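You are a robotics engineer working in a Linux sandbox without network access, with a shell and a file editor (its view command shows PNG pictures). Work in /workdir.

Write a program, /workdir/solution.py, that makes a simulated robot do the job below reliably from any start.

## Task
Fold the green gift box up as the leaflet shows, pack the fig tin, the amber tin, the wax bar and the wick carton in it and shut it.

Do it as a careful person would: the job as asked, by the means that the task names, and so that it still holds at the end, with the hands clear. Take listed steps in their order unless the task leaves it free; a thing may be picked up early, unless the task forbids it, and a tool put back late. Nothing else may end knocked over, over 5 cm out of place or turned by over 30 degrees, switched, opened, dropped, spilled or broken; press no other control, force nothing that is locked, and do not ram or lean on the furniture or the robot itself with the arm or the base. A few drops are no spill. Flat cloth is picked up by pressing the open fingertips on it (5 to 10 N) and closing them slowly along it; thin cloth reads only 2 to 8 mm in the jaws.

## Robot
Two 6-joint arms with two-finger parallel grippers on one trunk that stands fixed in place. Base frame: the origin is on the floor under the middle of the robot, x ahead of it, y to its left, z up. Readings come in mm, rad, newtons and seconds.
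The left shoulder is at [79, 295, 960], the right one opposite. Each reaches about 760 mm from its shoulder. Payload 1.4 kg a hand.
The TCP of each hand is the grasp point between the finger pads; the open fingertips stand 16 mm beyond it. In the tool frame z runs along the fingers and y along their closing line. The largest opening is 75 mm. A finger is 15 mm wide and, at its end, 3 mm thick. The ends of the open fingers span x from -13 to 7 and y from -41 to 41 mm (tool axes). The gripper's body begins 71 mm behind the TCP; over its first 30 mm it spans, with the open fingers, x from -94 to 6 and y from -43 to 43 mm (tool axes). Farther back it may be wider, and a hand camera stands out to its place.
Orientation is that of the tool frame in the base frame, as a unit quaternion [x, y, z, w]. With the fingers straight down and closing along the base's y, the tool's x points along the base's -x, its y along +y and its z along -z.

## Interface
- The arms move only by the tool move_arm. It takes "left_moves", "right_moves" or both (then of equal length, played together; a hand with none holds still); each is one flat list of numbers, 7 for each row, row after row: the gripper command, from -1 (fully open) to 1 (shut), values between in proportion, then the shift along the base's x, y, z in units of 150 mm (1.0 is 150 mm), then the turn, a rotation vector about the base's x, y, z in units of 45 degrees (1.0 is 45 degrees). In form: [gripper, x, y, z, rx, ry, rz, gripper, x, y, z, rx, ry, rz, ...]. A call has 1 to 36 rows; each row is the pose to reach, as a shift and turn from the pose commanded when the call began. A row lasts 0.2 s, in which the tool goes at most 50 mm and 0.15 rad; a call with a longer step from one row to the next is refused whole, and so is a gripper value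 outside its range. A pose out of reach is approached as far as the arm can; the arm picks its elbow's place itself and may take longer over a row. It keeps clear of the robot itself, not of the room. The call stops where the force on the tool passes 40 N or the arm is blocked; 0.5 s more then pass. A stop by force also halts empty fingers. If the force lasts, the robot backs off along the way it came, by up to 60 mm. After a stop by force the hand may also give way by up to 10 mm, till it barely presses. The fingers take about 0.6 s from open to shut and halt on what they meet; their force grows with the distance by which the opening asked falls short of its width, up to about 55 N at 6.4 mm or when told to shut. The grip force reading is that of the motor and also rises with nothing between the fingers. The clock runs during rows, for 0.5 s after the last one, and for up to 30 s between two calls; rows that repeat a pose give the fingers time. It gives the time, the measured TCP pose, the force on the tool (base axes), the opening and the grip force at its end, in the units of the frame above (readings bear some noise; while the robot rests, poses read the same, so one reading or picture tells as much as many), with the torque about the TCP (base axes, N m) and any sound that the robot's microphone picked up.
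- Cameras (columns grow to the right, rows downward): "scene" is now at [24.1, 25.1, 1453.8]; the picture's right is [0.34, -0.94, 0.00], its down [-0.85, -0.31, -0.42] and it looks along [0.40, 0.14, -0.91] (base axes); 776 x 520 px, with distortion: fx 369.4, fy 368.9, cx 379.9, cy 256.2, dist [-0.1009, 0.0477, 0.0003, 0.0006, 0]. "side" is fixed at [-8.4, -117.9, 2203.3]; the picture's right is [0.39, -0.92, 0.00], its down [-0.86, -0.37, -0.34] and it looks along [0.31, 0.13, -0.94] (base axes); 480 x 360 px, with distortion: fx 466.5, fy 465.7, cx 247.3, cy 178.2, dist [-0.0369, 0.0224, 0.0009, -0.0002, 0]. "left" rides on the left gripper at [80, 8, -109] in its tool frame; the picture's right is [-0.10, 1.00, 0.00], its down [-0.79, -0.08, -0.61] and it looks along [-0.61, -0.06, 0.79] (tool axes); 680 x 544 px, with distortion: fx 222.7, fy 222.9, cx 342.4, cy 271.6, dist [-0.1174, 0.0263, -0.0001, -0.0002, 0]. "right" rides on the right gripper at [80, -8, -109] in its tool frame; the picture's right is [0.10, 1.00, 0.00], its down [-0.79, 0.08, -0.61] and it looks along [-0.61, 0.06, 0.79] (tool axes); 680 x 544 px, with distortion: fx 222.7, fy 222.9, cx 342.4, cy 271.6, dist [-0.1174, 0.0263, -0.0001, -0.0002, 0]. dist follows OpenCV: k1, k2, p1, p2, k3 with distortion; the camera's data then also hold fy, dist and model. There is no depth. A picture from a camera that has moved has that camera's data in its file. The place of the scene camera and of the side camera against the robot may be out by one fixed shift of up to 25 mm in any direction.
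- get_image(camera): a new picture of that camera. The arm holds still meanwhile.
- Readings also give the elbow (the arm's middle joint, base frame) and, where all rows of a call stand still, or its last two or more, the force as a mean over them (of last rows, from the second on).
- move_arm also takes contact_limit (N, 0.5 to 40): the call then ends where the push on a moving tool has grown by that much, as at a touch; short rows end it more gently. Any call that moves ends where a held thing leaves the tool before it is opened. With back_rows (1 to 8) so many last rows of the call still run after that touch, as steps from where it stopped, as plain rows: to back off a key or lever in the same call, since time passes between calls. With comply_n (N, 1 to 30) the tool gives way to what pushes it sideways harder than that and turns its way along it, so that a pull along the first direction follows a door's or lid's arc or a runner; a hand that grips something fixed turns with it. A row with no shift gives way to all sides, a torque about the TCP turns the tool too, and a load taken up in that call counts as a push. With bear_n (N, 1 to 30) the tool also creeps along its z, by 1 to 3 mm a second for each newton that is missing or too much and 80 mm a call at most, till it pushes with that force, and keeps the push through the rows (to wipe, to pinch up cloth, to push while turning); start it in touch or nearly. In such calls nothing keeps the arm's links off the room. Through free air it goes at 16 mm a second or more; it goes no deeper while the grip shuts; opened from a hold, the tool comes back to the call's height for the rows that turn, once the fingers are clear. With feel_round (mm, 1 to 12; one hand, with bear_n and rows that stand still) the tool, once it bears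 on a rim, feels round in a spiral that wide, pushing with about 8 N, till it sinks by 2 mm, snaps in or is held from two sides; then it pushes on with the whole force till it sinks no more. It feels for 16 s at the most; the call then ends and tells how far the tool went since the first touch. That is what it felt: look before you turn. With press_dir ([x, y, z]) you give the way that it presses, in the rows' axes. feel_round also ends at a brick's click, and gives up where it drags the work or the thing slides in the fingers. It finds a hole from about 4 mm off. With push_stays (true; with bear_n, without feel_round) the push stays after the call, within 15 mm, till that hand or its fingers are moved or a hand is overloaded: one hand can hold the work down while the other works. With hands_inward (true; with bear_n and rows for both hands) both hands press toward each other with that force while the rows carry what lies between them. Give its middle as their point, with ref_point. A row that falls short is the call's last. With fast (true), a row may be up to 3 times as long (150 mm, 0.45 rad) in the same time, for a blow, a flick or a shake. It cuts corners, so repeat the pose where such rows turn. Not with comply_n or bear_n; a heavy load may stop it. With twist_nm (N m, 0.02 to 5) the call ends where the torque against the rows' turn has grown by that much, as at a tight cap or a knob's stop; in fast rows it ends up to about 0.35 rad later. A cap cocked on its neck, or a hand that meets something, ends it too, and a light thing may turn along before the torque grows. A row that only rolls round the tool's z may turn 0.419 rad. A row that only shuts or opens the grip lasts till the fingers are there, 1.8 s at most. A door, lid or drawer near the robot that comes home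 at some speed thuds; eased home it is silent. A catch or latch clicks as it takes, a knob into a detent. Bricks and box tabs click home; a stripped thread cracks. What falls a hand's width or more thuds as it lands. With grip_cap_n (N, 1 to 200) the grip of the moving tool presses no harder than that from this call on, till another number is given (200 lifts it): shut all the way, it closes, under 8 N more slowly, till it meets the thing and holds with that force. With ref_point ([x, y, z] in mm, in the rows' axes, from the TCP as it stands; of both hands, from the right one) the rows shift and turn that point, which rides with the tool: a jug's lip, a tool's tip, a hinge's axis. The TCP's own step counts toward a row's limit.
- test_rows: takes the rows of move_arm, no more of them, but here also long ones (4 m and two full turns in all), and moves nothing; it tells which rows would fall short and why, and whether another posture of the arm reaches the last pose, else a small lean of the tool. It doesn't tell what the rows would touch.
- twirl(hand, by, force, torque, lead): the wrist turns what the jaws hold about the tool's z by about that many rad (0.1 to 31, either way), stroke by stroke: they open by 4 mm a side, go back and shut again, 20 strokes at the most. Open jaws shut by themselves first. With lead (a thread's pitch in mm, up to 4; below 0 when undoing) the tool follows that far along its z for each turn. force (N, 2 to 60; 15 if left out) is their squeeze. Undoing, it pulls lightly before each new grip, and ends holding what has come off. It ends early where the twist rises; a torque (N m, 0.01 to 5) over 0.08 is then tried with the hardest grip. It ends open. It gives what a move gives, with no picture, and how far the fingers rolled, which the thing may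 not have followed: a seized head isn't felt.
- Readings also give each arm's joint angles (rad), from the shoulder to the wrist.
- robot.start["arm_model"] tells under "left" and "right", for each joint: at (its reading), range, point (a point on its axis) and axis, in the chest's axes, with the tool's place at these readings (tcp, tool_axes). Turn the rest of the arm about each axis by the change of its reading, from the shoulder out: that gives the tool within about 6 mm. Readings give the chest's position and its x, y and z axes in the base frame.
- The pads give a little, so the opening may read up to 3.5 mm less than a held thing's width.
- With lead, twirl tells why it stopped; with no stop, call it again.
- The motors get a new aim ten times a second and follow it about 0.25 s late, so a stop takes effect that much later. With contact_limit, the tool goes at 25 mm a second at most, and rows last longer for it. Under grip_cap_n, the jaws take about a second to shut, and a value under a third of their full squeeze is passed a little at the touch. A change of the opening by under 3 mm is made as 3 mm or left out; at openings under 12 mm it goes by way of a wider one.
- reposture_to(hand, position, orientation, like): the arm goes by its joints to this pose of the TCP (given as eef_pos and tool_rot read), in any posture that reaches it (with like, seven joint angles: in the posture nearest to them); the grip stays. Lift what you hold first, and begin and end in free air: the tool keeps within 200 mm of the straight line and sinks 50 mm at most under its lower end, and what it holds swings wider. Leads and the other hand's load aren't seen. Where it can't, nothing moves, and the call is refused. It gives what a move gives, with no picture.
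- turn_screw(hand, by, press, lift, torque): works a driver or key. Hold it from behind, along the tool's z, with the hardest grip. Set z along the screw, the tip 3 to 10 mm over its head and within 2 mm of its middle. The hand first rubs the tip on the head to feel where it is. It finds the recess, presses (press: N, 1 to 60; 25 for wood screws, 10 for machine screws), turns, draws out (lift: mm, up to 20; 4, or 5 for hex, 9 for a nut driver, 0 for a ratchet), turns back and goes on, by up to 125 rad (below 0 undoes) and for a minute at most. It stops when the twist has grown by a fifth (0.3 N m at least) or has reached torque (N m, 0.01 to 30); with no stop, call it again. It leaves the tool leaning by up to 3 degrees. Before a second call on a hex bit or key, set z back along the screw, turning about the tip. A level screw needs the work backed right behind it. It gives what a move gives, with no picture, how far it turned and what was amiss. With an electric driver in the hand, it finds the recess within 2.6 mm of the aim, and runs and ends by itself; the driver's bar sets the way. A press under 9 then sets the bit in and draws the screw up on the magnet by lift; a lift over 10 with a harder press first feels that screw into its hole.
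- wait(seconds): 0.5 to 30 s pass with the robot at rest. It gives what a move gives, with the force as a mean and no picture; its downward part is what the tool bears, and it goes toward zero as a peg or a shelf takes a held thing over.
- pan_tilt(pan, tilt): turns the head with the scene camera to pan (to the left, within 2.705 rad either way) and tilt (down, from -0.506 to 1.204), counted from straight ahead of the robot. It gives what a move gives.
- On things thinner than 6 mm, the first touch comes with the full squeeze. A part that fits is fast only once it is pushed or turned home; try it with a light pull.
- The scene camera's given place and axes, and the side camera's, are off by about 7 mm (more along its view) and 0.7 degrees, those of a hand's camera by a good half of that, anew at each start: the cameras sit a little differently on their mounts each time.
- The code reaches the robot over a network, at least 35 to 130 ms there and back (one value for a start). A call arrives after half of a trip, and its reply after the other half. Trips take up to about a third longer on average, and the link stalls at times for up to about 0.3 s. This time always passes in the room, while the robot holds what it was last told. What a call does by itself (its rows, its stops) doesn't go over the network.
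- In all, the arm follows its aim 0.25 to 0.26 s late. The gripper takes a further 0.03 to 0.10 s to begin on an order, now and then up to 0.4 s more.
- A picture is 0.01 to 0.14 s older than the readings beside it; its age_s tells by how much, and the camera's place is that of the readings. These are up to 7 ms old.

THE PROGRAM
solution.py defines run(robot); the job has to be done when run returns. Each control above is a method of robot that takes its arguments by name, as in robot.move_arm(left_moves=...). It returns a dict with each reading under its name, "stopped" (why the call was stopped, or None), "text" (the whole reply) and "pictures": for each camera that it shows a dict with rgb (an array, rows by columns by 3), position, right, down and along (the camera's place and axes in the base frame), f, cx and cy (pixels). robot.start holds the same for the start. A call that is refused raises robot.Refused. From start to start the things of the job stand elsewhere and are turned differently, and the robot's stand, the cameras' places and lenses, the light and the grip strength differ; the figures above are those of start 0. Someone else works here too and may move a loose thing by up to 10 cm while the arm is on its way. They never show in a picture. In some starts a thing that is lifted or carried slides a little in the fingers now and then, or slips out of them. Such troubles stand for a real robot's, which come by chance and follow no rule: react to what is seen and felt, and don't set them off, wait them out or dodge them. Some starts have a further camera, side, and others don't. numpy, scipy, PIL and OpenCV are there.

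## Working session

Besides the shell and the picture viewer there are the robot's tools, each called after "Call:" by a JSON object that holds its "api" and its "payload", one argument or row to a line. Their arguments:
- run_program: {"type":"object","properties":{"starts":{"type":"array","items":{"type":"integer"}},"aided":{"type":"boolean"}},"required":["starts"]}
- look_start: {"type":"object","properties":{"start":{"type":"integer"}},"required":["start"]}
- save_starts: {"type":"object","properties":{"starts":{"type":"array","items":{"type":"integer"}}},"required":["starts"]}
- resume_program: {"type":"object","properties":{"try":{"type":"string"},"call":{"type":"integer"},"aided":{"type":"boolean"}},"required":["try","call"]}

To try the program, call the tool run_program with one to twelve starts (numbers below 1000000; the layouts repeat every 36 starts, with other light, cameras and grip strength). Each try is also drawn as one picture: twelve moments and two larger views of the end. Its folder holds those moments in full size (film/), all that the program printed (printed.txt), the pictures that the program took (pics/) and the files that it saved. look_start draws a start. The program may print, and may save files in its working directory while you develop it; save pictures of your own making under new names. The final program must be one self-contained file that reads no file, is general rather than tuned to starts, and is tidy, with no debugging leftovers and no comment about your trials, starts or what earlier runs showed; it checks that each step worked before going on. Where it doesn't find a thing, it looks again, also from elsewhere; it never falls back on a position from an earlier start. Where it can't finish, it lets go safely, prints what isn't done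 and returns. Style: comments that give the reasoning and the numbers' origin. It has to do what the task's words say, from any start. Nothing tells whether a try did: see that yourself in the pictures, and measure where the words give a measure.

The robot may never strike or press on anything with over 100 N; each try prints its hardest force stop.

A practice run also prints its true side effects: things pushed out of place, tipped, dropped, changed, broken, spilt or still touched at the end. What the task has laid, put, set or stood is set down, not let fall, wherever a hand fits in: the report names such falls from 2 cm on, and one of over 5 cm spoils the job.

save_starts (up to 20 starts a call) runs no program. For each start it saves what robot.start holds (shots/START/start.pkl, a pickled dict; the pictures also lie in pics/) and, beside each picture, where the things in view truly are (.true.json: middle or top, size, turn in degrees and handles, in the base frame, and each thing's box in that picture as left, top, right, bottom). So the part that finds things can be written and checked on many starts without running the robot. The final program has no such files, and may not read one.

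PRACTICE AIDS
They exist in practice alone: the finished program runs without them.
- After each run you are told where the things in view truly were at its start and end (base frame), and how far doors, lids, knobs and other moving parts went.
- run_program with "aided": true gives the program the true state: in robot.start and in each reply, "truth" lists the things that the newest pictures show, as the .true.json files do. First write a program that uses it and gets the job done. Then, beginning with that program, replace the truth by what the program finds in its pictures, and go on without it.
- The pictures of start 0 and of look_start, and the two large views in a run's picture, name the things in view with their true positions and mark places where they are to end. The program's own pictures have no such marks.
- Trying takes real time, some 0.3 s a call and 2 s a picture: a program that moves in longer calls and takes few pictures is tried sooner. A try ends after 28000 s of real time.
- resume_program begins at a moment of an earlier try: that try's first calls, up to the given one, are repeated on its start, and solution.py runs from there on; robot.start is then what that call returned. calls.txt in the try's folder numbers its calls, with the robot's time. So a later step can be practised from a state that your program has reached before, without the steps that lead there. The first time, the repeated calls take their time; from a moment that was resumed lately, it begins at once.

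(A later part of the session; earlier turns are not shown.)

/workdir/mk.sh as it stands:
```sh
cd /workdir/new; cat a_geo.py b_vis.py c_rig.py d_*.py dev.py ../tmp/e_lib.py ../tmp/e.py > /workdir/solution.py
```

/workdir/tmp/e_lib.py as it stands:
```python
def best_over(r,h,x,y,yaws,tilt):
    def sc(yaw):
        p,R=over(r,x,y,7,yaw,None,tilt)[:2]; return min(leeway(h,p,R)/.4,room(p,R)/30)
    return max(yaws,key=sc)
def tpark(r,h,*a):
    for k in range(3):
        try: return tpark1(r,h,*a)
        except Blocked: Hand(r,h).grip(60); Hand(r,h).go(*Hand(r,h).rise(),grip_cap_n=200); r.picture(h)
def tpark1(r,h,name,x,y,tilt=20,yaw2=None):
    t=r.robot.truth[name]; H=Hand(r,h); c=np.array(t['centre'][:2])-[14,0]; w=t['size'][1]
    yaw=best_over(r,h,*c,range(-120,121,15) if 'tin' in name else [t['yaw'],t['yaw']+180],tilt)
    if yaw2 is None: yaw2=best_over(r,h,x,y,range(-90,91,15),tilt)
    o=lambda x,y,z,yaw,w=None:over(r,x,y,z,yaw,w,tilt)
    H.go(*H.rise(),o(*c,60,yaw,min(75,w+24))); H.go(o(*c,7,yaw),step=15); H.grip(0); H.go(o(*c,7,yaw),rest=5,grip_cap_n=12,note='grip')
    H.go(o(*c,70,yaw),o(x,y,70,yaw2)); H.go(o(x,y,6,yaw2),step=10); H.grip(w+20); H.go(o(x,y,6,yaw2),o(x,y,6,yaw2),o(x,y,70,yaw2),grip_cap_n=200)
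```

```bash
cd /workdir/new; ls -la . tmp; wc -l *.py tmp/*.py; cat mk.sh L D
```

```text
.:
total 60
drwxr-xr-x 2 agent agent  4096 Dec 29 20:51 .
drwxr-xr-x 9 agent agent  4096 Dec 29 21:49 ..
-rw-r--r-- 1 agent agent  9400 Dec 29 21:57 a_geo.py
-rw-r--r-- 1 agent agent 10581 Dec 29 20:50 b_vis.py
-rw-r--r-- 1 agent agent 11278 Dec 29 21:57 c_rig.py
-rw-r--r-- 1 agent agent  7357 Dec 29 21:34 d_steps.py
-rw-r--r-- 1 agent agent  4305 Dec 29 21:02 dev.py
  234 a_geo.py
  201 b_vis.py
  229 c_rig.py
  161 d_steps.py
   69 dev.py
  894 totalls: cannot access 'tmp': No such file or directory
wc: 'tmp/*.py': No such file or directory
cat: mk.sh: No such file or directory
cat: L: No such file or directory
cat: D: No such file or directory
```

```bash
cd /workdir/new; cat a_geo.py b_vis.py
```

```text
import re
from itertools import product

import cv2
import numpy as np
from scipy.spatial.transform import Rotation

# Lengths are in mm, forces in N, the folds' and the tool's angles in degrees, joints in rad.
HANDS = ("left", "right")
OTHER = {"left": "right", "right": "left"}
SIDE = {"left": 1, "right": -1}
X, Y, Z = np.eye(3)
TABLE = 740.0                    # height of the table top
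DOWN = np.diag([-1.0, 1, -1])    # tool axes with the fingers straight down, closing along y
TIP = (1.5, 0, 16)               # middle of the fingers' ends in the tool frame


class Unfinished(Exception):
    """A step that cannot be got done."""


def turned(vector):
    """Matrix of a rotation vector (rad)."""
    return cv2.Rodrigues(np.array(vector, float))[0]


def turn_of(matrix):
    """Rotation vector (rad) of a matrix."""
    return Rotation.from_matrix(matrix).as_rotvec()


def rx(degrees):
    return turned(np.radians(degrees) * X)


def ry(degrees):
    return turned(np.radians(degrees) * Y)


def rz(degrees):
    return turned(np.radians(degrees) * Z)


def heading(degrees):
    return rz(degrees)[:, 0]


def wrap(degrees, period=360):
    return (degrees + period / 2) % period - period / 2


def lean(azimuth, tilt, yaw=0):
    """Attitude of a hand that is turned by yaw and whose fingers point tilt off plumb toward azimuth."""
    return turned(np.radians(tilt) * heading(azimuth - 90)) @ rz(yaw)


def ruler(degrees):
    """Cosine and sine of an angle."""
    return heading(degrees)[:2]


# ---------------------------------------------------------------- arms

# Link lengths and joint ranges are those of robot.start["arm_model"]; the left arm mirrors the right.
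SHOULDER = np.array([60, -300, 960.0])
WRIST_TO_TCP = np.array([44, 0, 166.3])
UPPER_ARM, FOREARM = 264.0, np.array([245, 0, 60.0])
TOOL_AT_ZERO = np.array([[0, 0, 1], [0, 1, 0], [-1, 0, 0.0]])
MIRROR = np.diag([1.0, -1, 1])
JOINT_LOW = np.array([-2.583, -1.536, 0.035, -1.536, 0.035, -2.059])
JOINT_HIGH = np.array([3.019, 2.059, 3.054, 1.536, 3.107, 2.059])


def chain(hand, q):
    """TCP, tool axes, a point on each joint's axis and these axes."""
    A = turned(q[0] * Z)
    pitch = q[1] + q[2] - np.pi / 2
    shoulder = SHOULDER + 20 * A[:, 0]
    elbow = shoulder + A @ turned(q[1] * Y)[:, 2] * UPPER_ARM
    wrist = elbow + A @ turned(pitch * Y) @ FOREARM
    B = A @ turned((pitch + q[3]) * Y)
    knuckle = wrist + 74 * B[:, 0]
    R = B @ turned((np.pi / 2 - q[4]) * Z) @ turned(q[5] * X) @ TOOL_AT_ZERO
    p = knuckle + R @ WRIST_TO_TCP
    points = np.array([SHOULDER, shoulder, elbow, wrist, knuckle, knuckle])
    axes = np.array([Z, A[:, 1], A[:, 1], A[:, 1], -B[:, 2], R[:, 2]])
    if hand == "left":
        return MIRROR @ p, MIRROR @ R @ MIRROR, points @ MIRROR, -axes @ MIRROR
    return p, R, points, axes


def forward(hand, q):
    return chain(hand, q)[:2]


def inverse(hand, p, R):
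    """Joint angles for a pose of the TCP, or None where the arm is too short."""
    if hand == "left":
        p, R = MIRROR @ p, MIRROR @ R @ MIRROR
    w = p - R @ WRIST_TO_TCP - SHOULDER
    q1 = np.arctan2(w[1], w[0])
    A = turned(q1 * Z)
    z = A.T @ R[:, 2]
    q5 = np.pi / 2 - np.arcsin(np.clip(z[1], -1, 1))
    pitch = np.arctan2(-z[2], z[0])
    pitch += 2 * np.pi * (pitch < -np.pi / 2)
    M = (A @ turned(pitch * Y) @ turned((np.pi / 2 - q5) * Z)).T @ R @ TOOL_AT_ZERO.T
    out, up = np.hypot(w[0], w[1]) - 20 - 74 * np.cos(pitch), w[2] + 74 * np.sin(pitch)
    span, fore = np.hypot(out, up), np.linalg.norm(FOREARM)
    c = (UPPER_ARM ** 2 + fore ** 2 - span ** 2) / (2 * UPPER_ARM * fore)
    if abs(c) > 1:
        return None
    q2 = np.arctan2(out, up) - np.arccos((UPPER_ARM ** 2 + span ** 2 - fore ** 2) / (2 * UPPER_ARM * span))
    q3 = np.pi - np.arccos(c) + np.arctan2(FOREARM[2], FOREARM[0])
    return np.array([q1, q2, q3, pitch - (q2 + q3 - np.pi / 2), q5, np.arctan2(M[2, 1], M[1, 1])])


# Corners of the gripper's racks and body, of its camera and of the wrist, in the tool frame.
HULL = np.array([(x, y, z) for xs, half, zs in (((-80, 6), 50, (-55, -71)), ((-94, 6), 43, (-71, -101)),
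                                                ((65, 95), 22, (-95, -125)), ((-74, -14), 30, (-166, -200)))
                 for x in xs for y in (-half, half) for z in zs], float)


def room(p, R):
    """How far (mm) the hand stays off the table and off the plate that the arms stand on, of which
    the robot keeps clear by itself: that is all below z = 865 and behind x = 165."""
    x, _, z = (p + HULL @ R.T).T
    return min(np.maximum(x - 165, z - 865).min(), z.min() - TABLE)


def leeway(hand, p, R):
    """How far (rad) the nearest joint is from its end at a pose; below zero it is out of reach."""
    q = inverse(hand, p, R)
    return -9.0 if q is None else min((q - JOINT_LOW).min(), (JOINT_HIGH - q).min())


# ---------------------------------------------------------------- the blank

# The box's frame: origin on the table under the middle of the floor, u toward the lid, v to the
# left, z up. The outlines are measured on the flat blank.
CARD = 1.5
HALF_U, HALF_V, WALL = 65.5, 86.2, 48.6


def panel(parent, pivot, axis, outline, flip=1):
    outline = np.array(outline, float)[::flip] * [1, flip]
    return parent, np.array([pivot[0], flip * pivot[1], 0.0]), np.array([flip * axis[0], axis[1], 0.0]), outline


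def strip(u0, u1, half0, half1):
    return [(u0, -half0), (u1, -half1), (u1, half1), (u0, half0)]


# name: the panel that it hangs on, a point of the crease, the axis that folds it inward, outline
PANELS = {
    "floor": panel(None, (0, 0), (0, 0), strip(-HALF_U, HALF_U, HALF_V, HALF_V)),
    "front wall": panel("floor", (-HALF_U, 0), (0, 1), strip(-114.1, -HALF_U, HALF_V, HALF_V)),
    "wall top": panel("front wall", (-114.1, 0), (0, 1), strip(-120, -114.1, 84, 84)),
    "inner wall": panel("wall top", (-120, 0), (0, 1), [
        (-165.8, -81.2), (-120, -84), (-120, 84), (-165.8, 81.2), (-165.8, 65), (-168, 63), (-168, 31),
        (-165.8, 29), (-165.8, -29), (-168, -31), (-168, -63), (-165.8, -65)]),
    "back wall": panel("floor", (HALF_U, 0), (0, -1), strip(HALF_U, 114, 84.5, 84.5)),
    "lid": panel("back wall", (114, 0), (0, -1), strip(114, 237.2, 82.1, 82.1)),
    "flap": panel("lid", (237.2, 0), (0, -1), strip(237.2, 277.3, 77, 65.5)),
}
for _hand, _flip in SIDE.items():
    PANELS[_hand + " side"] = panel("floor", (0, HALF_V), (1, 0), [
        (-62.7, HALF_V), (62.7, HALF_V), (62.7, 135.1), (-62.7, 135.1)], _flip)
    PANELS[_hand + " front ear"] = panel(_hand + " side", (-62.7, 0), (0, 1), [
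        (-121, 90), (-62.7, 90), (-62.7, 133.5), (-103.5, 133.5), (-121, 124.2)], _flip)
    PANELS[_hand + " back ear"] = panel(_hand + " side", (62.7, 0), (0, -1), [
        (62.7, 90), (117, 90), (117, 124.2), (99.5, 133.4), (62.7, 133.4)], _flip)
    PANELS[_hand + " wing"] = panel("lid", (0, 82.1), (1, 0), [
        (120.5, 82.1), (231.4, 82.1), (215.3, 122.7), (167, 122.7), (150, 115.5), (137, 106.3), (125.5, 93)], _flip)
FOLDS = list(PANELS)[1:]


def frames(folds):
    """For each panel, the turn and shift that take its flat outline to its place in the box's frame."""
    out = {"floor": (np.eye(3), CARD / 2 * Z)}
    for name in FOLDS:
        parent, pivot, axis, _ = PANELS[name]
        (R0, t0), R = out[parent], turned(np.radians(folds.get(name, 0)) * axis)
        out[name] = R0 @ R, R0 @ (pivot - R @ pivot) + t0
    return out


def hangs_on(name, fold):
    return name is not None and (name == fold or hangs_on(PANELS[name][0], fold))


def within(outline, points):
    a, b = outline, np.roll(outline, -1, 0)
    x, y = points[:, :1], points[:, 1:2]
    with np.errstate(all="ignore"):
        crossed = ((a[:, 1] > y) != (b[:, 1] > y)) & (x < (b - a)[:, 0] * (y - a[:, 1]) / (b - a)[:, 1] + a[:, 0])
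    return crossed.sum(1) % 2 == 1


def sample_rims(step=4.0):
    """Points along all outlines: their panel, place, direction, and whether the card is cut there."""
    rows = []
    for name, (*_, outline) in PANELS.items():
        for a, b in zip(outline, np.roll(outline, -1, 0)):
            length = np.linalg.norm(b - a)
            n = int((length - 3) / step)
            rows += [(name, (*a + (b - a) * (1.5 + (i + 0.5) * (length - 3) / n) / length, 0), (*(b - a) / length, 0))
                     for i in range(n)]
    names, points, along = (np.array(column) for column in zip(*rows))
    beyond = points + 0.2 * np.cross(along, Z)
    creased = np.zeros(len(names), bool)
    for name, (parent, *_, outline) in PANELS.items():
        joined = [n for n in PANELS if n == parent or PANELS[n][0] == name]
        creased |= np.isin(names, joined) & within(outline, beyond)
    return names, points, along, ~creased


RIM_PANEL, RIM_POINT, RIM_ALONG, RIM_CUT = sample_rims()


def sight_lines(placed, eye, points, own=None):
    """Whether the rays from the eye through the points meet card: before the point, and anywhere."""
    rays = points - eye
    before, anywhere = np.zeros((2, len(points)), bool)
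    for name, (R, t) in placed.items():
        e, d = (eye - t) @ R, rays @ R
        with np.errstate(all="ignore"):
            s = -e[2] / d[:, 2]
        met = within(PANELS[name][3], e + d * s[:, None]) & (s > 0) & (own != name)
        anywhere |= met
        before |= met & ((1 - s) * np.linalg.norm(rays, axis=1) > 2)
    return before, anywhere


# ---------------------------------------------------------------- pictures

class View:
    """A picture with its lens and the camera's pose (axes R: right, down, along; place t)."""

    def __init__(self, picture):
        self.focal = np.array([picture["f"], picture["fy"]])
        self.centre = np.array([picture["cx"], picture["cy"]])
        self.dist = np.array(picture["dist"], float)
        self.R = np.array([picture["right"], picture["down"], picture["along"]], float).T
        self.t = np.array(picture["position"], float)
        # The bright greys (table top, walls) give the colour cast, which is taken out.
        rgb = picture["rgb"].astype(np.float32)
        some = rgb[::4, ::4].reshape(-1, 3)
        level = some.mean(1) + 1
        grey = (level > np.percentile(level, 60)) & (some.max(1) < 245) & (np.ptp(some, axis=1) < 0.3 * level)
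        cast = np.median(some[grey] / level[grey, None], axis=0) if grey.sum() > 50 else np.ones(3, np.float32)
        self.rgb = cv2.GaussianBlur(rgb / cast, (0, 0), 0.7)

    def project(self, points):
        c = (points - self.t) @ self.R
        x, y = (c[..., i] / np.maximum(c[..., 2], 1e-3) for i in (0, 1))
        k1, k2, p1, p2, k3 = self.dist
        r2 = np.minimum(x * x + y * y, 9)
        s = 1 + r2 * (k1 + r2 * (k2 + r2 * k3))
        return self.centre + self.focal * np.stack([x * s + 2 * p1 * x * y + p2 * (r2 + 2 * x * x),
                                                    y * s + 2 * p2 * x * y + p1 * (r2 + 2 * y * y)], -1)

    def shows(self, points, border=4):
        px, rays = self.project(points), points - self.t
        ahead = rays @ self.R[:, 2] > 0.4 * np.linalg.norm(rays, axis=-1)
        return ahead & (px > border).all(-1) & (px < np.array(self.rgb.shape[1::-1]) - 1 - border).all(-1)

    def colours(self, px):
        px = px.astype(np.float32)
        return cv2.remap(self.rgb, px[..., 0], px[..., 1], cv2.INTER_LINEAR, borderMode=cv2.BORDER_REPLICATE)

    def gradient(self, points):
        """Pixels of the points, and how these move with them (points x 2 x 3)."""
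        px = self.project(points)
        return px, np.stack([(self.project(points + 0.1 * e) - px) / 0.1 for e in np.eye(3)], -1)


def peak(score, strength, offsets, least):
    """Along each profile: whether there is a peak, and its place to a fraction of a pixel."""
    j = score.argmax(1)
    i = np.arange(len(j))
    found = (score[i, j] > least) & (j > 0) & (j < len(offsets) - 1)
    j = np.clip(j, 1, len(offsets) - 2)
    a, b, c = strength[i, j - 1], strength[i, j], strength[i, j + 1]
    return found, offsets[j] + 0.5 * np.clip(0.5 * (a - c) / np.minimum(a - 2 * b + c, -1e-6), -1, 1)


def rim_points(placed, flat, names):
    out = np.zeros_like(flat)
    for name in set(names):
        R, t = placed[name]
        out[names == name] = flat[names == name] @ R.T + t
    return out


def visible_rims(view, folds):
    """The rim points that the view should show, either as the end of the green against the table or
    as the thin brown line of the cut card: their numbers, flat places, normals in the picture, kinds."""
    placed = frames(folds)
    points = rim_points(placed, RIM_POINT, RIM_PANEL)
    along, outward, face = (rim_points(placed, RIM_POINT + d, RIM_PANEL) - points
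                            for d in (RIM_ALONG, np.cross(RIM_ALONG, Z), Z))
    _, G = view.gradient(points)
    normal = np.einsum("nij,nj->ni", G, along)[:, ::-1] * [1, -1]
    normal /= np.linalg.norm(normal, axis=1, keepdims=True) + 1e-9
    g = np.einsum("ni,nij->nj", normal, G)
    scale = (g * outward).sum(1)
    normal *= np.sign(scale)[:, None]
    scale, to_eye = np.abs(scale), view.t - points
    clear = view.shows(points) & ~sight_lines(placed, view.t, points, RIM_PANEL)[0]
    step = clear & (scale > 0.15 * np.linalg.norm(g, axis=1))
    for px in (1.5, 3.5):
        step &= ~sight_lines(placed, view.t, points + outward * (px / np.maximum(scale, 0.05))[:, None])[1]
    width = CARD * np.abs((g * face).sum(1)) * RIM_CUT * ((to_eye * outward).sum(1) > 0)
    line = clear & (width > 0.5) & (points[:, 2] > 12) & (~step | (width > 1.5))
    k = np.flatnonzero(step | line)
    flat = RIM_POINT + np.outer(np.sign((to_eye * face).sum(1)) * ~line * CARD / 2, Z)
    return k, flat[k], normal[k], line[k]


def find_rims(view, px, normal, line, reach):
    """Searches across each rim point, by its reach in pixels: whether the rim is there, and where."""
    s = np.arange(-np.ceil(reach.max()) - 4, np.ceil(reach.max()) + 4.1, 0.5)
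    r, g, b = np.moveaxis(view.colours(px[:, None] + normal[:, None] * s[:, None]), -1, 0)
    offsets = s[6:-6]
    near = np.exp(-0.5 * (offsets / reach[:, None]) ** 2) * (np.abs(offsets) <= reach[:, None] + 1)

    def at(a, *shifts):
        return sum(a[:, 6 + i:a.shape[1] - 6 + i] for i in shifts) / len(shifts)

    green, level = (g - r) / (g + r + 10), (r + g + b) / 3
    inner, outer = (-6, -5, -4), (4, 5, 6)
    fall = 2 * (at(g - r, -2, -1) - at(g - r, 1, 2)) / (at(level, *inner) + 10)
    # The card's green is about 0.3 on this scale, the grey table 0; the dark hands are no background.
    edge = (at(green, *inner) > 0.14) & (at(green, *outer) < 0.09) & (at(level, *outer) > 1.15 * at(level, *inner))
    brown = r - (g + b) / 2
    ridge = (at(brown, -1, 0, 1) - np.maximum(at(brown, -6, -5), at(brown, 5, 6))) / (at(level, 0) + 20)
    line = line[:, None]
    return peak(np.where(line, 0.7 * ridge, fall * edge) * near, np.where(line, at(brown, -1, 0, 1) / 50, fall), offsets, 0.05)


def fit_blank(view, doubt, folds, loose):
    """Fits the blank's rims to a view whose pose is given in the box's frame.

    doubt is the covariance of that pose (mm, rad); loose tells the standard deviation of each fold
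    that is to be measured. Returns the pose's correction and new covariance, the folds with their
    standard deviations, and for each rim point in view its panel and whether it fits.
    """
    R0, t0, start = view.R, view.t, dict(folds)
    prior = np.diag(np.r_[np.zeros(6), np.radians(list(loose.values())) ** 2])
    prior[:6, :6] = doubt
    x, weight = np.zeros(len(prior)), np.linalg.inv(prior)

    def place():
        view.R, view.t = turned(x[3:6]) @ R0, t0 + x[:3]
        return {**start, **{name: start[name] + np.degrees(a) for name, a in zip(loose, x[6:])}}

    def linearise(k, flat, normal):
        placed = frames(place())
        points = rim_points(placed, flat, RIM_PANEL[k])
        px, G = view.gradient(points)
        g = np.einsum("ni,nij->nj", normal, G)
        columns = [-g, np.cross(g, points - view.t)]
        for name in loose:
            (R, t), (_, pivot, axis, _) = placed[name], PANELS[name]
            moved = np.isin(RIM_PANEL[k], [n for n in PANELS if hangs_on(n, name)])
            columns.append((np.cross(R @ axis, points - R @ pivot - t) * g).sum(1) * moved)
        return px, np.column_stack(columns)

    for narrow in (1, 0.5, 0.25, 0.1, 0.03):
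        k, flat, normal, line = visible_rims(view, place())
        if len(k) < 10:
            return None
        px, J = linearise(k, flat, normal)
        spread = narrow * np.sqrt(np.einsum("ni,ij,nj->n", J, prior, J))
        found, offset = find_rims(view, px, normal, line, np.minimum(2.2 * spread + 2.5, 45))
        seen = px + normal * offset[:, None]
        for soft in (1, 0.6, 0.4, 0.3):
            px, J = linearise(k, flat, normal)
            miss = ((seen - px) * normal).sum(1)
            # Neighbouring points err alike, so each counts as a quarter; far misses count little.
            tolerance = np.maximum(0.7, 1.5 * soft * spread)
            w = found / (tolerance ** 2 + miss ** 2) / 4
            posterior = np.linalg.inv(weight + (J.T * w) @ J)
            x += posterior @ (J.T @ (w * miss) - weight @ x)
    sd = dict(zip(loose, np.degrees(np.sqrt(np.diag(posterior)[6:]))))
    return x[:6], posterior[:6, :6], place(), sd, RIM_PANEL[k], found & (np.abs(miss) < 1.2)


def finger_rims():
    """Points on the outlines of the open fingers as a hand's camera sees them: place, direction, outside."""
    back = [(6, 41.4, 11.6), (6, 42.4, 6.6), (6, 43.2, 1.6), (6, 44.1, -3.4), (6, 44.9, -8.4), (6, 46.4, -13.4),
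            (6, 50.6, -23.4), (6, 54.8, -33.4)]
    pad = [(-7.1, 37.5, 11.5), (-11.3, 37.5, 6.7), (-15.7, 37.5, 2.1), (-19.3, 37.5, -3.3), (-26, 37.5, -14.6),
           (-33.1, 37.5, -25.5)]
    end = [(6, 38.4, 15.9), (6, 39.6, 15.9)]
    rows = np.array([(a + s * (b - a), (b - a) / np.linalg.norm(b - a), outside)
                     for line, outside in ((back, Y), (pad, Z - X), (end, Z))
                     for a, b in zip(np.array(line), np.array(line[1:])) for s in (1 / 6, 1 / 2, 5 / 6)])
    return np.moveaxis(np.concatenate([rows, rows * [1, -1, 1]]), 1, 0)


def fit_mount(view, R0, t0):
    """The pose of a hand's camera in the tool frame, from the open fingers in its picture."""
    points, along, outside = finger_rims()

    def project(x, p=points):
        view.R, view.t = turned(np.radians(x[3:])) @ R0, t0 + x[:3]
        return view.project(p)

    x = np.zeros(6)
    px = project(x)
    normal = (project(x, points + along) - px)[:, ::-1] * [1, -1]
    normal *= (np.sign((normal * (project(x, points + outside) - px)).sum(1)) / np.linalg.norm(normal, axis=1))[:, None]
    tries = np.array([(a, b, s) for a in np.arange(-18, 19, 1.5) for b in np.arange(-21, 22, 1.5)
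                      for s in np.arange(0.92, 1.09, 0.02)])
    tries = px.mean(0) + (px - px.mean(0)) * tries[:, 2, None, None] + tries[:, None, :2]
    rise = np.log((view.colours(tries + 1.5 * normal)[..., 1] + 15) / (view.colours(tries - 1.5 * normal)[..., 1] + 15))
    px = tries[np.clip(rise, -0.1, 0.3).sum(1).argmax()]
    weight = np.diag(np.repeat([3, 0.3], 3) ** -2.0)
    for reach in (3, 2, 2):
        s = np.arange(-reach - 1, reach + 1.1, 0.5)
        level = view.colours(px[:, None] + normal[:, None] * s[:, None])[..., 1] + 15
        rise = (level[:, 4:] - level[:, :-4]) / level.mean(1, keepdims=True)
        found, offset = peak(rise, rise, s[2:-2], 0.1)
        seen = px + normal * offset[:, None]
        for soft in (3, 1, 0.5, 0.5):
            miss = ((seen - project(x)) * normal).sum(1)
            J = np.stack([((project(x + 0.01 * e) - project(x)) * normal).sum(1) / 0.01 for e in np.eye(6)], 1)
            w = 2 * found / (1 + (miss / soft) ** 2)
            x += np.linalg.solve(weight + (J.T * w) @ J, J.T @ (w * miss) - weight @ x)
        px = project(x)
    return view.R, view.t, np.mean(found & (np.abs(miss) < 1))
```

```bash
cd /workdir/new; cat c_rig.py d_steps.py
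```

```text
# ---------------------------------------------------------------- the robot

# Measured on the arms: how far each joint trails its command (rad), and its stiffness (N m/rad).
FRICTION = np.array([0.005, 0.012, 0.008, 0.007, 0.006, 0.007])
STIFFNESS = np.array([80, 80, 80, 20, 20, 10.0])

# One Kalman filter holds all that the readings do not tell: each arm's fixed joint errors, a
# smaller part of them that only holds near the posture of the last look, the scene camera's error
# (mm, rad) and the box's pose (mm, rad).
FIXED = {"left": slice(0, 6), "right": slice(6, 12)}
LOCAL = {"left": slice(12, 18), "right": slice(18, 24)}
SCENE, BOX = slice(24, 30), slice(30, 36)
FIXED_SD = np.radians([1, 1, 1, 2.5, 2.5, 2.5])
LOCAL_SD = np.radians([0.15, 0.15, 0.2, 0.3, 0.3, 0.3])
SCENE_SD = np.repeat([15, np.radians(1)], 3)
VIEW_SD = np.repeat([0.4, np.radians(0.15)], 3)


def between(a, b, f):
    """The pose that lies the fraction f of the way from a to b, with whatever numbers follow it."""
    return (a[0] + f * (b[0] - a[0]), turned(f * turn_of(b[1] @ a[1].T)) @ a[1],
            *(u + f * (v - u) for u, v in zip(a[2:], b[2:])))


class Blocked(Exception):
    """A move that ended early, by force or for lack of reach."""


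class Rig:
    """Moves the hands to true poses, given in the box's frame, and keeps track of the box."""

    def __init__(self, robot):
        self.robot = robot
        self.x = np.zeros(36)
        self.P = np.diag(np.r_[FIXED_SD, FIXED_SD, LOCAL_SD, LOCAL_SD, SCENE_SD, np.zeros(6)] ** 2)
        self.folds = dict.fromkeys(FOLDS, 0.0)
        self.read(robot.start)
        self.looked_at = dict(self.q)
        self.sent, self.aim, self.slack, self.mount = {}, {}, {}, {}
        for hand in HANDS:
            self.settle(hand, 75)

    def read(self, reply):
        self.reply = reply
        self.q = {hand: np.delete(np.array(reply[hand + "_joint angles"]), 2) for hand in HANDS}

    def reading(self, hand):
        return np.array(self.reply[hand + "_eef_pos"]), Rotation.from_quat(self.reply[hand + "_tool_rot"]).as_matrix()

    def opening(self, hand):
        return self.reply[hand + "_grip_width"]

    def force(self, hand):
        return np.array(self.reply.get(hand + "_mean force", self.reply[hand + "_ft_force"])) @ self.box()[0]

    def settle(self, hand, width):
        """Takes the hand's measured pose as the commanded one, as the robot does after a stop."""
        self.sent[hand] = self.reading(hand)
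        self.aim[hand] = (*self.pose(hand), width, np.zeros(6))
        self.slack[hand] = np.zeros(6)

    # ---- what is known

    def nearness(self, hand, q):
        return np.exp(-np.sum((q - self.looked_at[hand]) ** 2) / 1.5)

    def error(self, hand, q, x):
        return x[FIXED[hand]] + self.nearness(hand, q) * x[LOCAL[hand]]

    def pose(self, hand, x=None):
        """The true pose of a TCP in the base frame."""
        return forward(hand, self.q[hand] + self.error(hand, self.q[hand], self.x if x is None else x))

    def box(self, x=None):
        b = (self.x if x is None else x)[BOX]
        return turned([b[3], b[4], 0]) @ turned(b[5] * Z), b[:3] + TABLE * Z

    def where(self, hand, point=TIP):
        """A point of the tool in the box's frame."""
        (p, R), (B, origin) = self.pose(hand), self.box()
        return (p + R @ point - origin) @ B

    def attitude(self, hand):
        return self.box()[0].T @ self.aim[hand][1] @ DOWN

    def unsure(self, shift, turn):
        """Allows for the box having slid by about so many mm and degrees."""
        self.P[BOX, BOX] += np.diag([shift, shift, 0, 0, 0, np.radians(turn)]) ** 2

    def camera(self, name, view, x=None):
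        """The true axes and place of a camera in the base frame."""
        x = self.x if x is None else x
        if name == "scene":
            return turned(x[SCENE][3:]) @ view.given[0], view.given[1] + x[SCENE][:3]
        (p, R), (Rm, tm) = self.pose(name, x), self.mount[name]
        return R @ Rm, p + R @ tm

    def picture(self, name):
        view = View(self.robot.get_image(camera=name)["pictures"][name])
        view.given = view.R, view.t
        return view

    def look(self, name, loose=None, view=None):
        """Measures the box in a picture. Returns each rim point's panel and whether it was found."""
        view = view or self.picture(name)
        errors = {hand: self.error(hand, self.q[hand], self.x) for hand in HANDS}
        if name in HANDS:
            keep, part = self.nearness(name, self.q[name]), LOCAL[name]
            self.x[part] *= keep
            self.P[part] *= keep
            self.P[:, part] *= keep
            self.P[part, part] += np.diag((1 - keep ** 2) * LOCAL_SD ** 2)
            self.looked_at[name] = self.q[name]

        def relative(x):
            (R, t), (B, origin) = self.camera(name, view, x), self.box(x)
            return B.T @ R, (t - origin) @ B

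        def change(x):
            R, t = relative(x)
            return np.r_[t - t0, turn_of(R @ R0.T)]

        view.R, view.t = R0, t0 = relative(self.x)
        H = np.stack([change(self.x + 1e-4 * e) / 1e-4 for e in np.eye(len(self.x))], 1)
        doubt = H @ self.P @ H.T + np.diag(VIEW_SD ** 2)
        fit = fit_blank(view, doubt, self.folds, loose or {})
        self.last = view, fit
        if fit is None or fit[5].sum() < 25:
            return None
        correction, left_over, folds, sd = fit[:4]
        gain = self.P @ H.T @ np.linalg.inv(doubt)
        x0 = self.x
        for _ in range(3):
            self.x = self.x + gain @ (correction - change(self.x) + H @ (self.x - x0)) - (self.x - x0)
        self.P = self.P - gain @ (doubt - left_over) @ gain.T
        self.P = (self.P + self.P.T) / 2
        self.folds = folds
        for hand, (p, R, *rest) in self.aim.items():
            q = inverse(hand, p, R) + self.error(hand, self.q[hand], self.x) - errors[hand]
            self.aim[hand] = (*forward(hand, q), *rest)
        return fit

    # ---- moving

    def at(self, place, attitude, width=None, point=TIP, push=(0, 0, 0)):
        """A waypoint: a point of the tool at a place in the box's frame, pushing there with a force."""
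        B, origin = self.box()
        R, force = B @ attitude @ DOWN, B @ push
        return origin + B @ place - R @ point, R, width, np.r_[force, np.cross(R @ point, force) / 1000]

    def sample(self, ways, step, turn):
        """Cuts the hands' ways into rows that keep in time with each other."""
        rows, last = {hand: [] for hand in ways}, {hand: self.aim[hand] for hand in ways}
        for k in range(max(map(len, ways.values()))):
            legs, n = {}, 1
            for hand, way in ways.items():
                a, (p, R, width, wrench) = last[hand], way[min(k, len(way) - 1)]
                last[hand] = b = p, R, a[2] if width is None else width, wrench
                r, qa, qb = turn_of(R @ a[1].T), inverse(hand, *a[:2]), inverse(hand, p, R)
                # A wide roll goes the way round that the wrist can take, which may be the longer one.
                roll = 0 if qa is None or qb is None else abs(qb[5] - qa[5])
                legs[hand] = a, b, (qa, qb) if roll > 1.5 else None
                n = max(n, np.linalg.norm(p - a[0]) / step,
                        max(np.linalg.norm(r), roll * (roll > 1.5)) / turn + np.linalg.norm((wrench - a[3])[:3]) / 8)
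            for hand, (a, b, q) in legs.items():
                for f in np.linspace(0, 1, int(np.ceil(n - 1e-6)) + 1)[1:]:
                    p, R, *rest = between(a, b, f)
                    rows[hand].append((p, forward(hand, q[0] + f * (q[1] - q[0]))[1] if q else R, *rest))
        return rows

    def commands(self, hand, rows):
        """The poses to command so that the soft arm gets to the rows' poses and pushes as asked."""
        def joints(p, R, _, wrench):
            q = inverse(hand, p, R)
            if q is None:
                raise Blocked(f"the {hand} arm is too short")
            _, _, points, axes = chain(hand, q)
            return q + (np.cross(axes, (p - points) / 1000) @ wrench[:3] + axes @ wrench[3:]) / STIFFNESS

        before, out = joints(*self.aim[hand]), []
        for row in rows:
            q = joints(*row)
            self.slack[hand] = np.clip(self.slack[hand] + 3 * (q - before), -FRICTION, FRICTION)
            before = q
            out.append((*forward(hand, q - self.error(hand, q, self.x) + self.slack[hand]), 1 - row[2] / 37.5))
        return out

    def move(self, ways, step=35, turn=0.12, rest=1, carrying=False, **options):
        """Leads each hand through its waypoints, by at most step mm and turn rad a row."""
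        aims = {hand: r + r[-1:] * rest for hand, r in self.sample(ways, step, turn).items()}
        commands = {hand: self.commands(hand, r) for hand, r in aims.items()}
        done, count = 0, len(next(iter(aims.values())))
        while done < count:
            rows, last = [], {hand: (*self.sent[hand], commands[hand][done][2]) for hand in ways}
            for k in range(done, count):
                now = {hand: c[k] for hand, c in commands.items()}
                # The robot takes 50 mm and 0.15 rad a row at the most, and 36 rows a call.
                n = 1 + int(max(max(np.linalg.norm(now[hand][0] - last[hand][0]) / 49,
                                    np.linalg.norm(turn_of(now[hand][1] @ last[hand][1].T)) / 0.147) for hand in ways))
                if len(rows) + n > 36:
                    break
                rows += [(k, {hand: between(last[hand], now[hand], (i + 1) / n) for hand in ways}) for i in range(n)]
                last = now
            self.read(self.robot.move_arm(**options, **{hand + "_moves": [
                float(v) for p, R, grip in (row[hand] for _, row in rows)
                for v in (np.clip(grip, -1, 1), *(p - self.sent[hand][0]) / 150, *turn_of(R @ self.sent[hand][1].T) / (np.pi / 4))]
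                for hand in ways}))
            stop = self.reply["stopped"] or next((f"the {hand} arm falls short" for hand in ways
                                                  if f"{hand} hand out of reach" in self.reply["text"]), "")
            row = re.search(r"in row (\d+)", stop)
            k = rows[min(int(row[1]), len(rows)) - 1 if row else -1][0]
            for hand in ways:
                self.aim[hand], self.sent[hand] = aims[hand][k], (self.reading(hand) if stop else last[hand])[:2]
            # Card that gives way between the fingers is also reported as a thing that has left them.
            if stop and (carrying or "left the tool" not in stop):
                for hand in ways:
                    self.settle(hand, self.aim[hand][2])
                raise Blocked(stop)
            done = max(k, done + 1) if stop else k + 1

    def jump(self, hand, waypoint):
        """Goes through free air by the joints; this also makes the commanded pose exactly known."""
        q = inverse(hand, *waypoint[:2])
        p, R = forward(hand, q - self.error(hand, q, self.x))
        self.read(self.robot.reposture_to(hand=hand, position=p.tolist(), orientation=Rotation.from_matrix(R).as_quat().tolist()))
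        self.settle(hand, self.aim[hand][2])
        self.sent[hand], self.aim[hand] = (p, R), (*waypoint[:2], *self.aim[hand][2:])


class Hand:
    """One hand of the rig, with a frame of its own on the box: x ahead of the robot, y outward to the
    hand's side, z up. So one description of a way serves both hands and all flaps."""

    def __init__(self, rig, name, turn=0, origin=(0, 0)):
        self.rig, self.name, self.flip = rig, name, np.diag([1.0, SIDE[name], 1])
        self.M = rz(turn) @ self.flip
        self.origin = self.M @ (*origin, 0)

    def at(self, place, attitude, width=None, point=TIP, push=(0, 0, 0)):
        M = self.M
        return self.rig.at(self.origin + M @ place, M @ attitude @ self.flip, width, self.flip @ point, M @ push)

    def go(self, *way, **options):
        self.rig.move({self.name: way}, **options)

    def where(self, point=TIP):
        return (self.rig.where(self.name, self.flip @ point) - self.origin) @ self.M

    def attitude(self):
        return self.M.T @ self.rig.attitude(self.name) @ self.flip

    def look(self, loose=None):
        return self.rig.look(self.name, loose)

    def grip(self, width):
        """The next move starts with this order to the fingers."""
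        p, R, _, wrench = self.rig.aim[self.name]
        self.rig.aim[self.name] = p, R, width, wrench

    def rise(self, height=75):
        (x, y, z), R = self.where(), self.attitude()
        return [self.at((x, y, z), R), self.at((x, y, max(z, height)), R)]

    def park(self):
        self.go(*self.rise(), (np.array([360, SIDE[self.name] * 230, TABLE + 130]), rx(-20 * SIDE[self.name]) @ DOWN, None, np.zeros(6)))


def down(force):
    return 0, 0, -force


def corner(nod, y=0):
    """The part of a fingertip that meets the table when the hand leans forward by nod."""
    return 1.5 + 4.5 * min(nod / 10, 1), y, 16


def hold(hand, x, y, tilt=20, nod=0, force=14):
    R, tip = rx(-tilt) @ ry(-nod), corner(nod)
    hand.go(*hand.rise(), hand.at((x, y, 75), R, 0, tip), hand.at((x, y, 14), R, 0, tip))
    hand.go(hand.at((x, y, 0), R, 0, tip), hand.at((x, y, 0), R, 0, tip, down(force)), step=8)


def pry(hand, edge, nod=0, force=24, cap=12, tilt=26):
    def at(y, z, roll, width, finger, push=0):
        return hand.at((0, y, z), rx(roll) @ ry(-nod), width, corner(nod, finger), down(push))

    hand.go(*hand.rise(), at(edge + 6, 75, -2, 75, 37.5))
    hand.go(at(edge + 6, 10, -2, 75, 37.5), step=15)
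    hand.look()
    y = edge - 34.6
    hand.go(at(y + 1, 0, -2, 75, 0), at(y + 1, 0, -2, 75, 0, 7),
            *(at(y, 0, -2, w, 0, f) for w, f in ((70, 7), (65, 7), (65, 7), (65, force))), step=8, rest=0)
    hand.grip(0)
    y -= 32.5
    hand.go(*(at(y, 0, roll, 0, -31.5, force) for roll in (3, tilt)), rest=3, grip_cap_n=cap)
    hand.grip(75)
    hand.go(at(y, 0, tilt, 75, -31.5), at(y, 50, 10, 75, -31.5), grip_cap_n=200)


def sweep(hand, name, length, peak, nod=0):
    rig, R = hand.rig, rx(-38) @ ry(-nod)
    tip = corner(nod)

    def arc(angle, radius, point, normal=0, radial=0):
        return hand.at(rx(angle) @ (0, radius, 0), R, 0, point, rx(angle) @ (0, -radial, normal))

    hand.go(*hand.rise(), hand.at((0, length + 15, 75), R, 0, tip), hand.at((0, length + 15, 25), R, 0, tip))
    hand.go(hand.at((0, length + 11, 7), R, 0, tip), step=15)
    hand.look({name: 8})
    start = rig.folds[name]
    y = length - 2 - 24 * np.sin(np.radians(start))
    hand.go(hand.at((0, length + 7, 1), R, 0, tip), hand.at((0, y, 1), R, 0, tip), hand.at((0, y, 1), R, 0, tip, (0, -3, 0)), step=5)
    hand.go(*(arc(a, length, (tip[0], -4.5, 6), 4, 2.5) for a in np.arange(start + 3, 56, 8)), step=8)
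    radius = length - 10
    hand.go(*(arc(a, radius, (tip[0], -3, 16), 4) for a in np.linspace(65, peak, 8)), step=10, rest=10)
    hand.go(*(arc(a, radius, tip) for a in np.linspace(peak - 10, 45, 6)), step=15)


def sweep_ear(hand, end, peak=165):
    """end is -1 for the front ear and 1 for the back ear."""
    def arc(angle, off=4, force=0):
        tilt = np.interp(angle, (0, 90, 150), (25, 15, 5))
        R = lean(-70, tilt, -120) if end < 0 else lean(-90, tilt)
        c, s = ruler(angle)
        normal = np.array([end * s, c, 0])
        return np.array([end * (62.7 + 42 * c), 87 - 42 * s, 22]) + off * normal, R, 0, TIP, -force * normal

    (u, v, z), R = arc(0, 24)[:2]
    hand.go(*hand.rise(), hand.at((u, v, 80), R, 0), hand.at((u, v, z), R), step=20)
    hand.go(*(hand.at(*arc(a, 4, 2.5)) for a in np.linspace(10, peak, 15)), step=10, rest=5)
    hand.go(*(hand.at(*arc(a, 8)) for a in range(peak, 49, -20)), step=15)


def margin(hand, p, R):
    return min(leeway(hand, p, R) / 0.15, room(p, R) / 10)


def haul(rig, x, y, yaw):
    """Slides the box to a place in the base frame, held by a standing side; a wide turn takes several holds."""
    for _ in range(6):
        start = rig.x[BOX][[0, 1, 5]]
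        way = np.array([x - start[0], y - start[1], np.radians(wrap(yaw - np.degrees(start[2])))])
        if np.hypot(*way[:2]) < 12 and abs(way[2]) < np.radians(4):
            return

        def grasp(side, roll, nod, f, depth, width=None, lift=0):
            angle, (cx, cy, turn) = rig.folds[side + " side"], start + f * way
            tip = rx(angle) @ (0, WALL - depth, 0) + (0, HALF_V, lift)
            B, M = turned(turn * Z), np.diag([1, SIDE[side], 1])
            R = B @ M @ rx(angle - 90) @ M @ rz(roll) @ ry(-nod) @ DOWN
            return np.array([cx, cy, rig.box()[1][2]]) + B @ M @ tip - R @ TIP, R, width, np.zeros(6)

        steps, best = np.linspace(0, 1, 13), None
        for hand, side, roll, nod in product(HANDS, HANDS, (0, 180), (0, 15, 30)):
            if rig.folds[side + " side"] > 60:
                margins = np.minimum.accumulate([min(margin(hand, *grasp(side, roll, nod, f, d)[:2]) for d in (28, -30)) for f in steps])
                n = (margins > 1).sum()
                if n > 1 and (best is None or (n, min(margins[n - 1], 3) - nod / 30) > best[0]):
                    best = (n, min(margins[n - 1], 3) - nod / 30), hand, (side, roll, nod), steps[:n]
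        if best is None:
            break
        _, name, how, steps = best
        hand = Hand(rig, name)
        Hand(rig, OTHER[name]).park()
        hand.go(*hand.rise(), grasp(*how, 0, -30, 40))
        hand.look()
        start, way = rig.x[BOX][[0, 1, 5]], way + start - rig.x[BOX][[0, 1, 5]]
        hand.go(grasp(*how, 0, 28), step=15)
        hand.grip(0)
        hand.go(grasp(*how, 0, 28), rest=3)
        hand.go(*(grasp(*how, f, 28, lift=3) for f in steps), grasp(*how, steps[-1], 28), step=20, turn=0.08)
        hand.grip(40)
        hand.go(grasp(*how, steps[-1], 28), grasp(*how, steps[-1], 28), grasp(*how, steps[-1], -30), step=15)
        rig.x[BOX][[0, 1, 5]] = start + steps[-1] * way
        rig.unsure(5, 3)
        hand.look()
        hand.park()
    raise Unfinished("the box could not be moved to where the hands can work on it")


def on(name, u, v, off=0, **folds):
    """The place of a point of the flat blank, off mm outside its panel, and the panel's inward normal."""
    R, t = frames({k.replace("_", " "): a for k, a in folds.items()})[name]
    return R @ (u, v, -off) + t, R[:, 2]


def over(rig, x, y, z, yaw, width=None, tilt=20):
    """A waypoint in the base frame for taking a thing: yaw is the way in which the hand leans."""
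    R = lean(yaw, tilt, yaw) @ DOWN
    return np.array([x, y, rig.box()[1][2] + z]) - R @ TIP, R, width, np.zeros(6)
```

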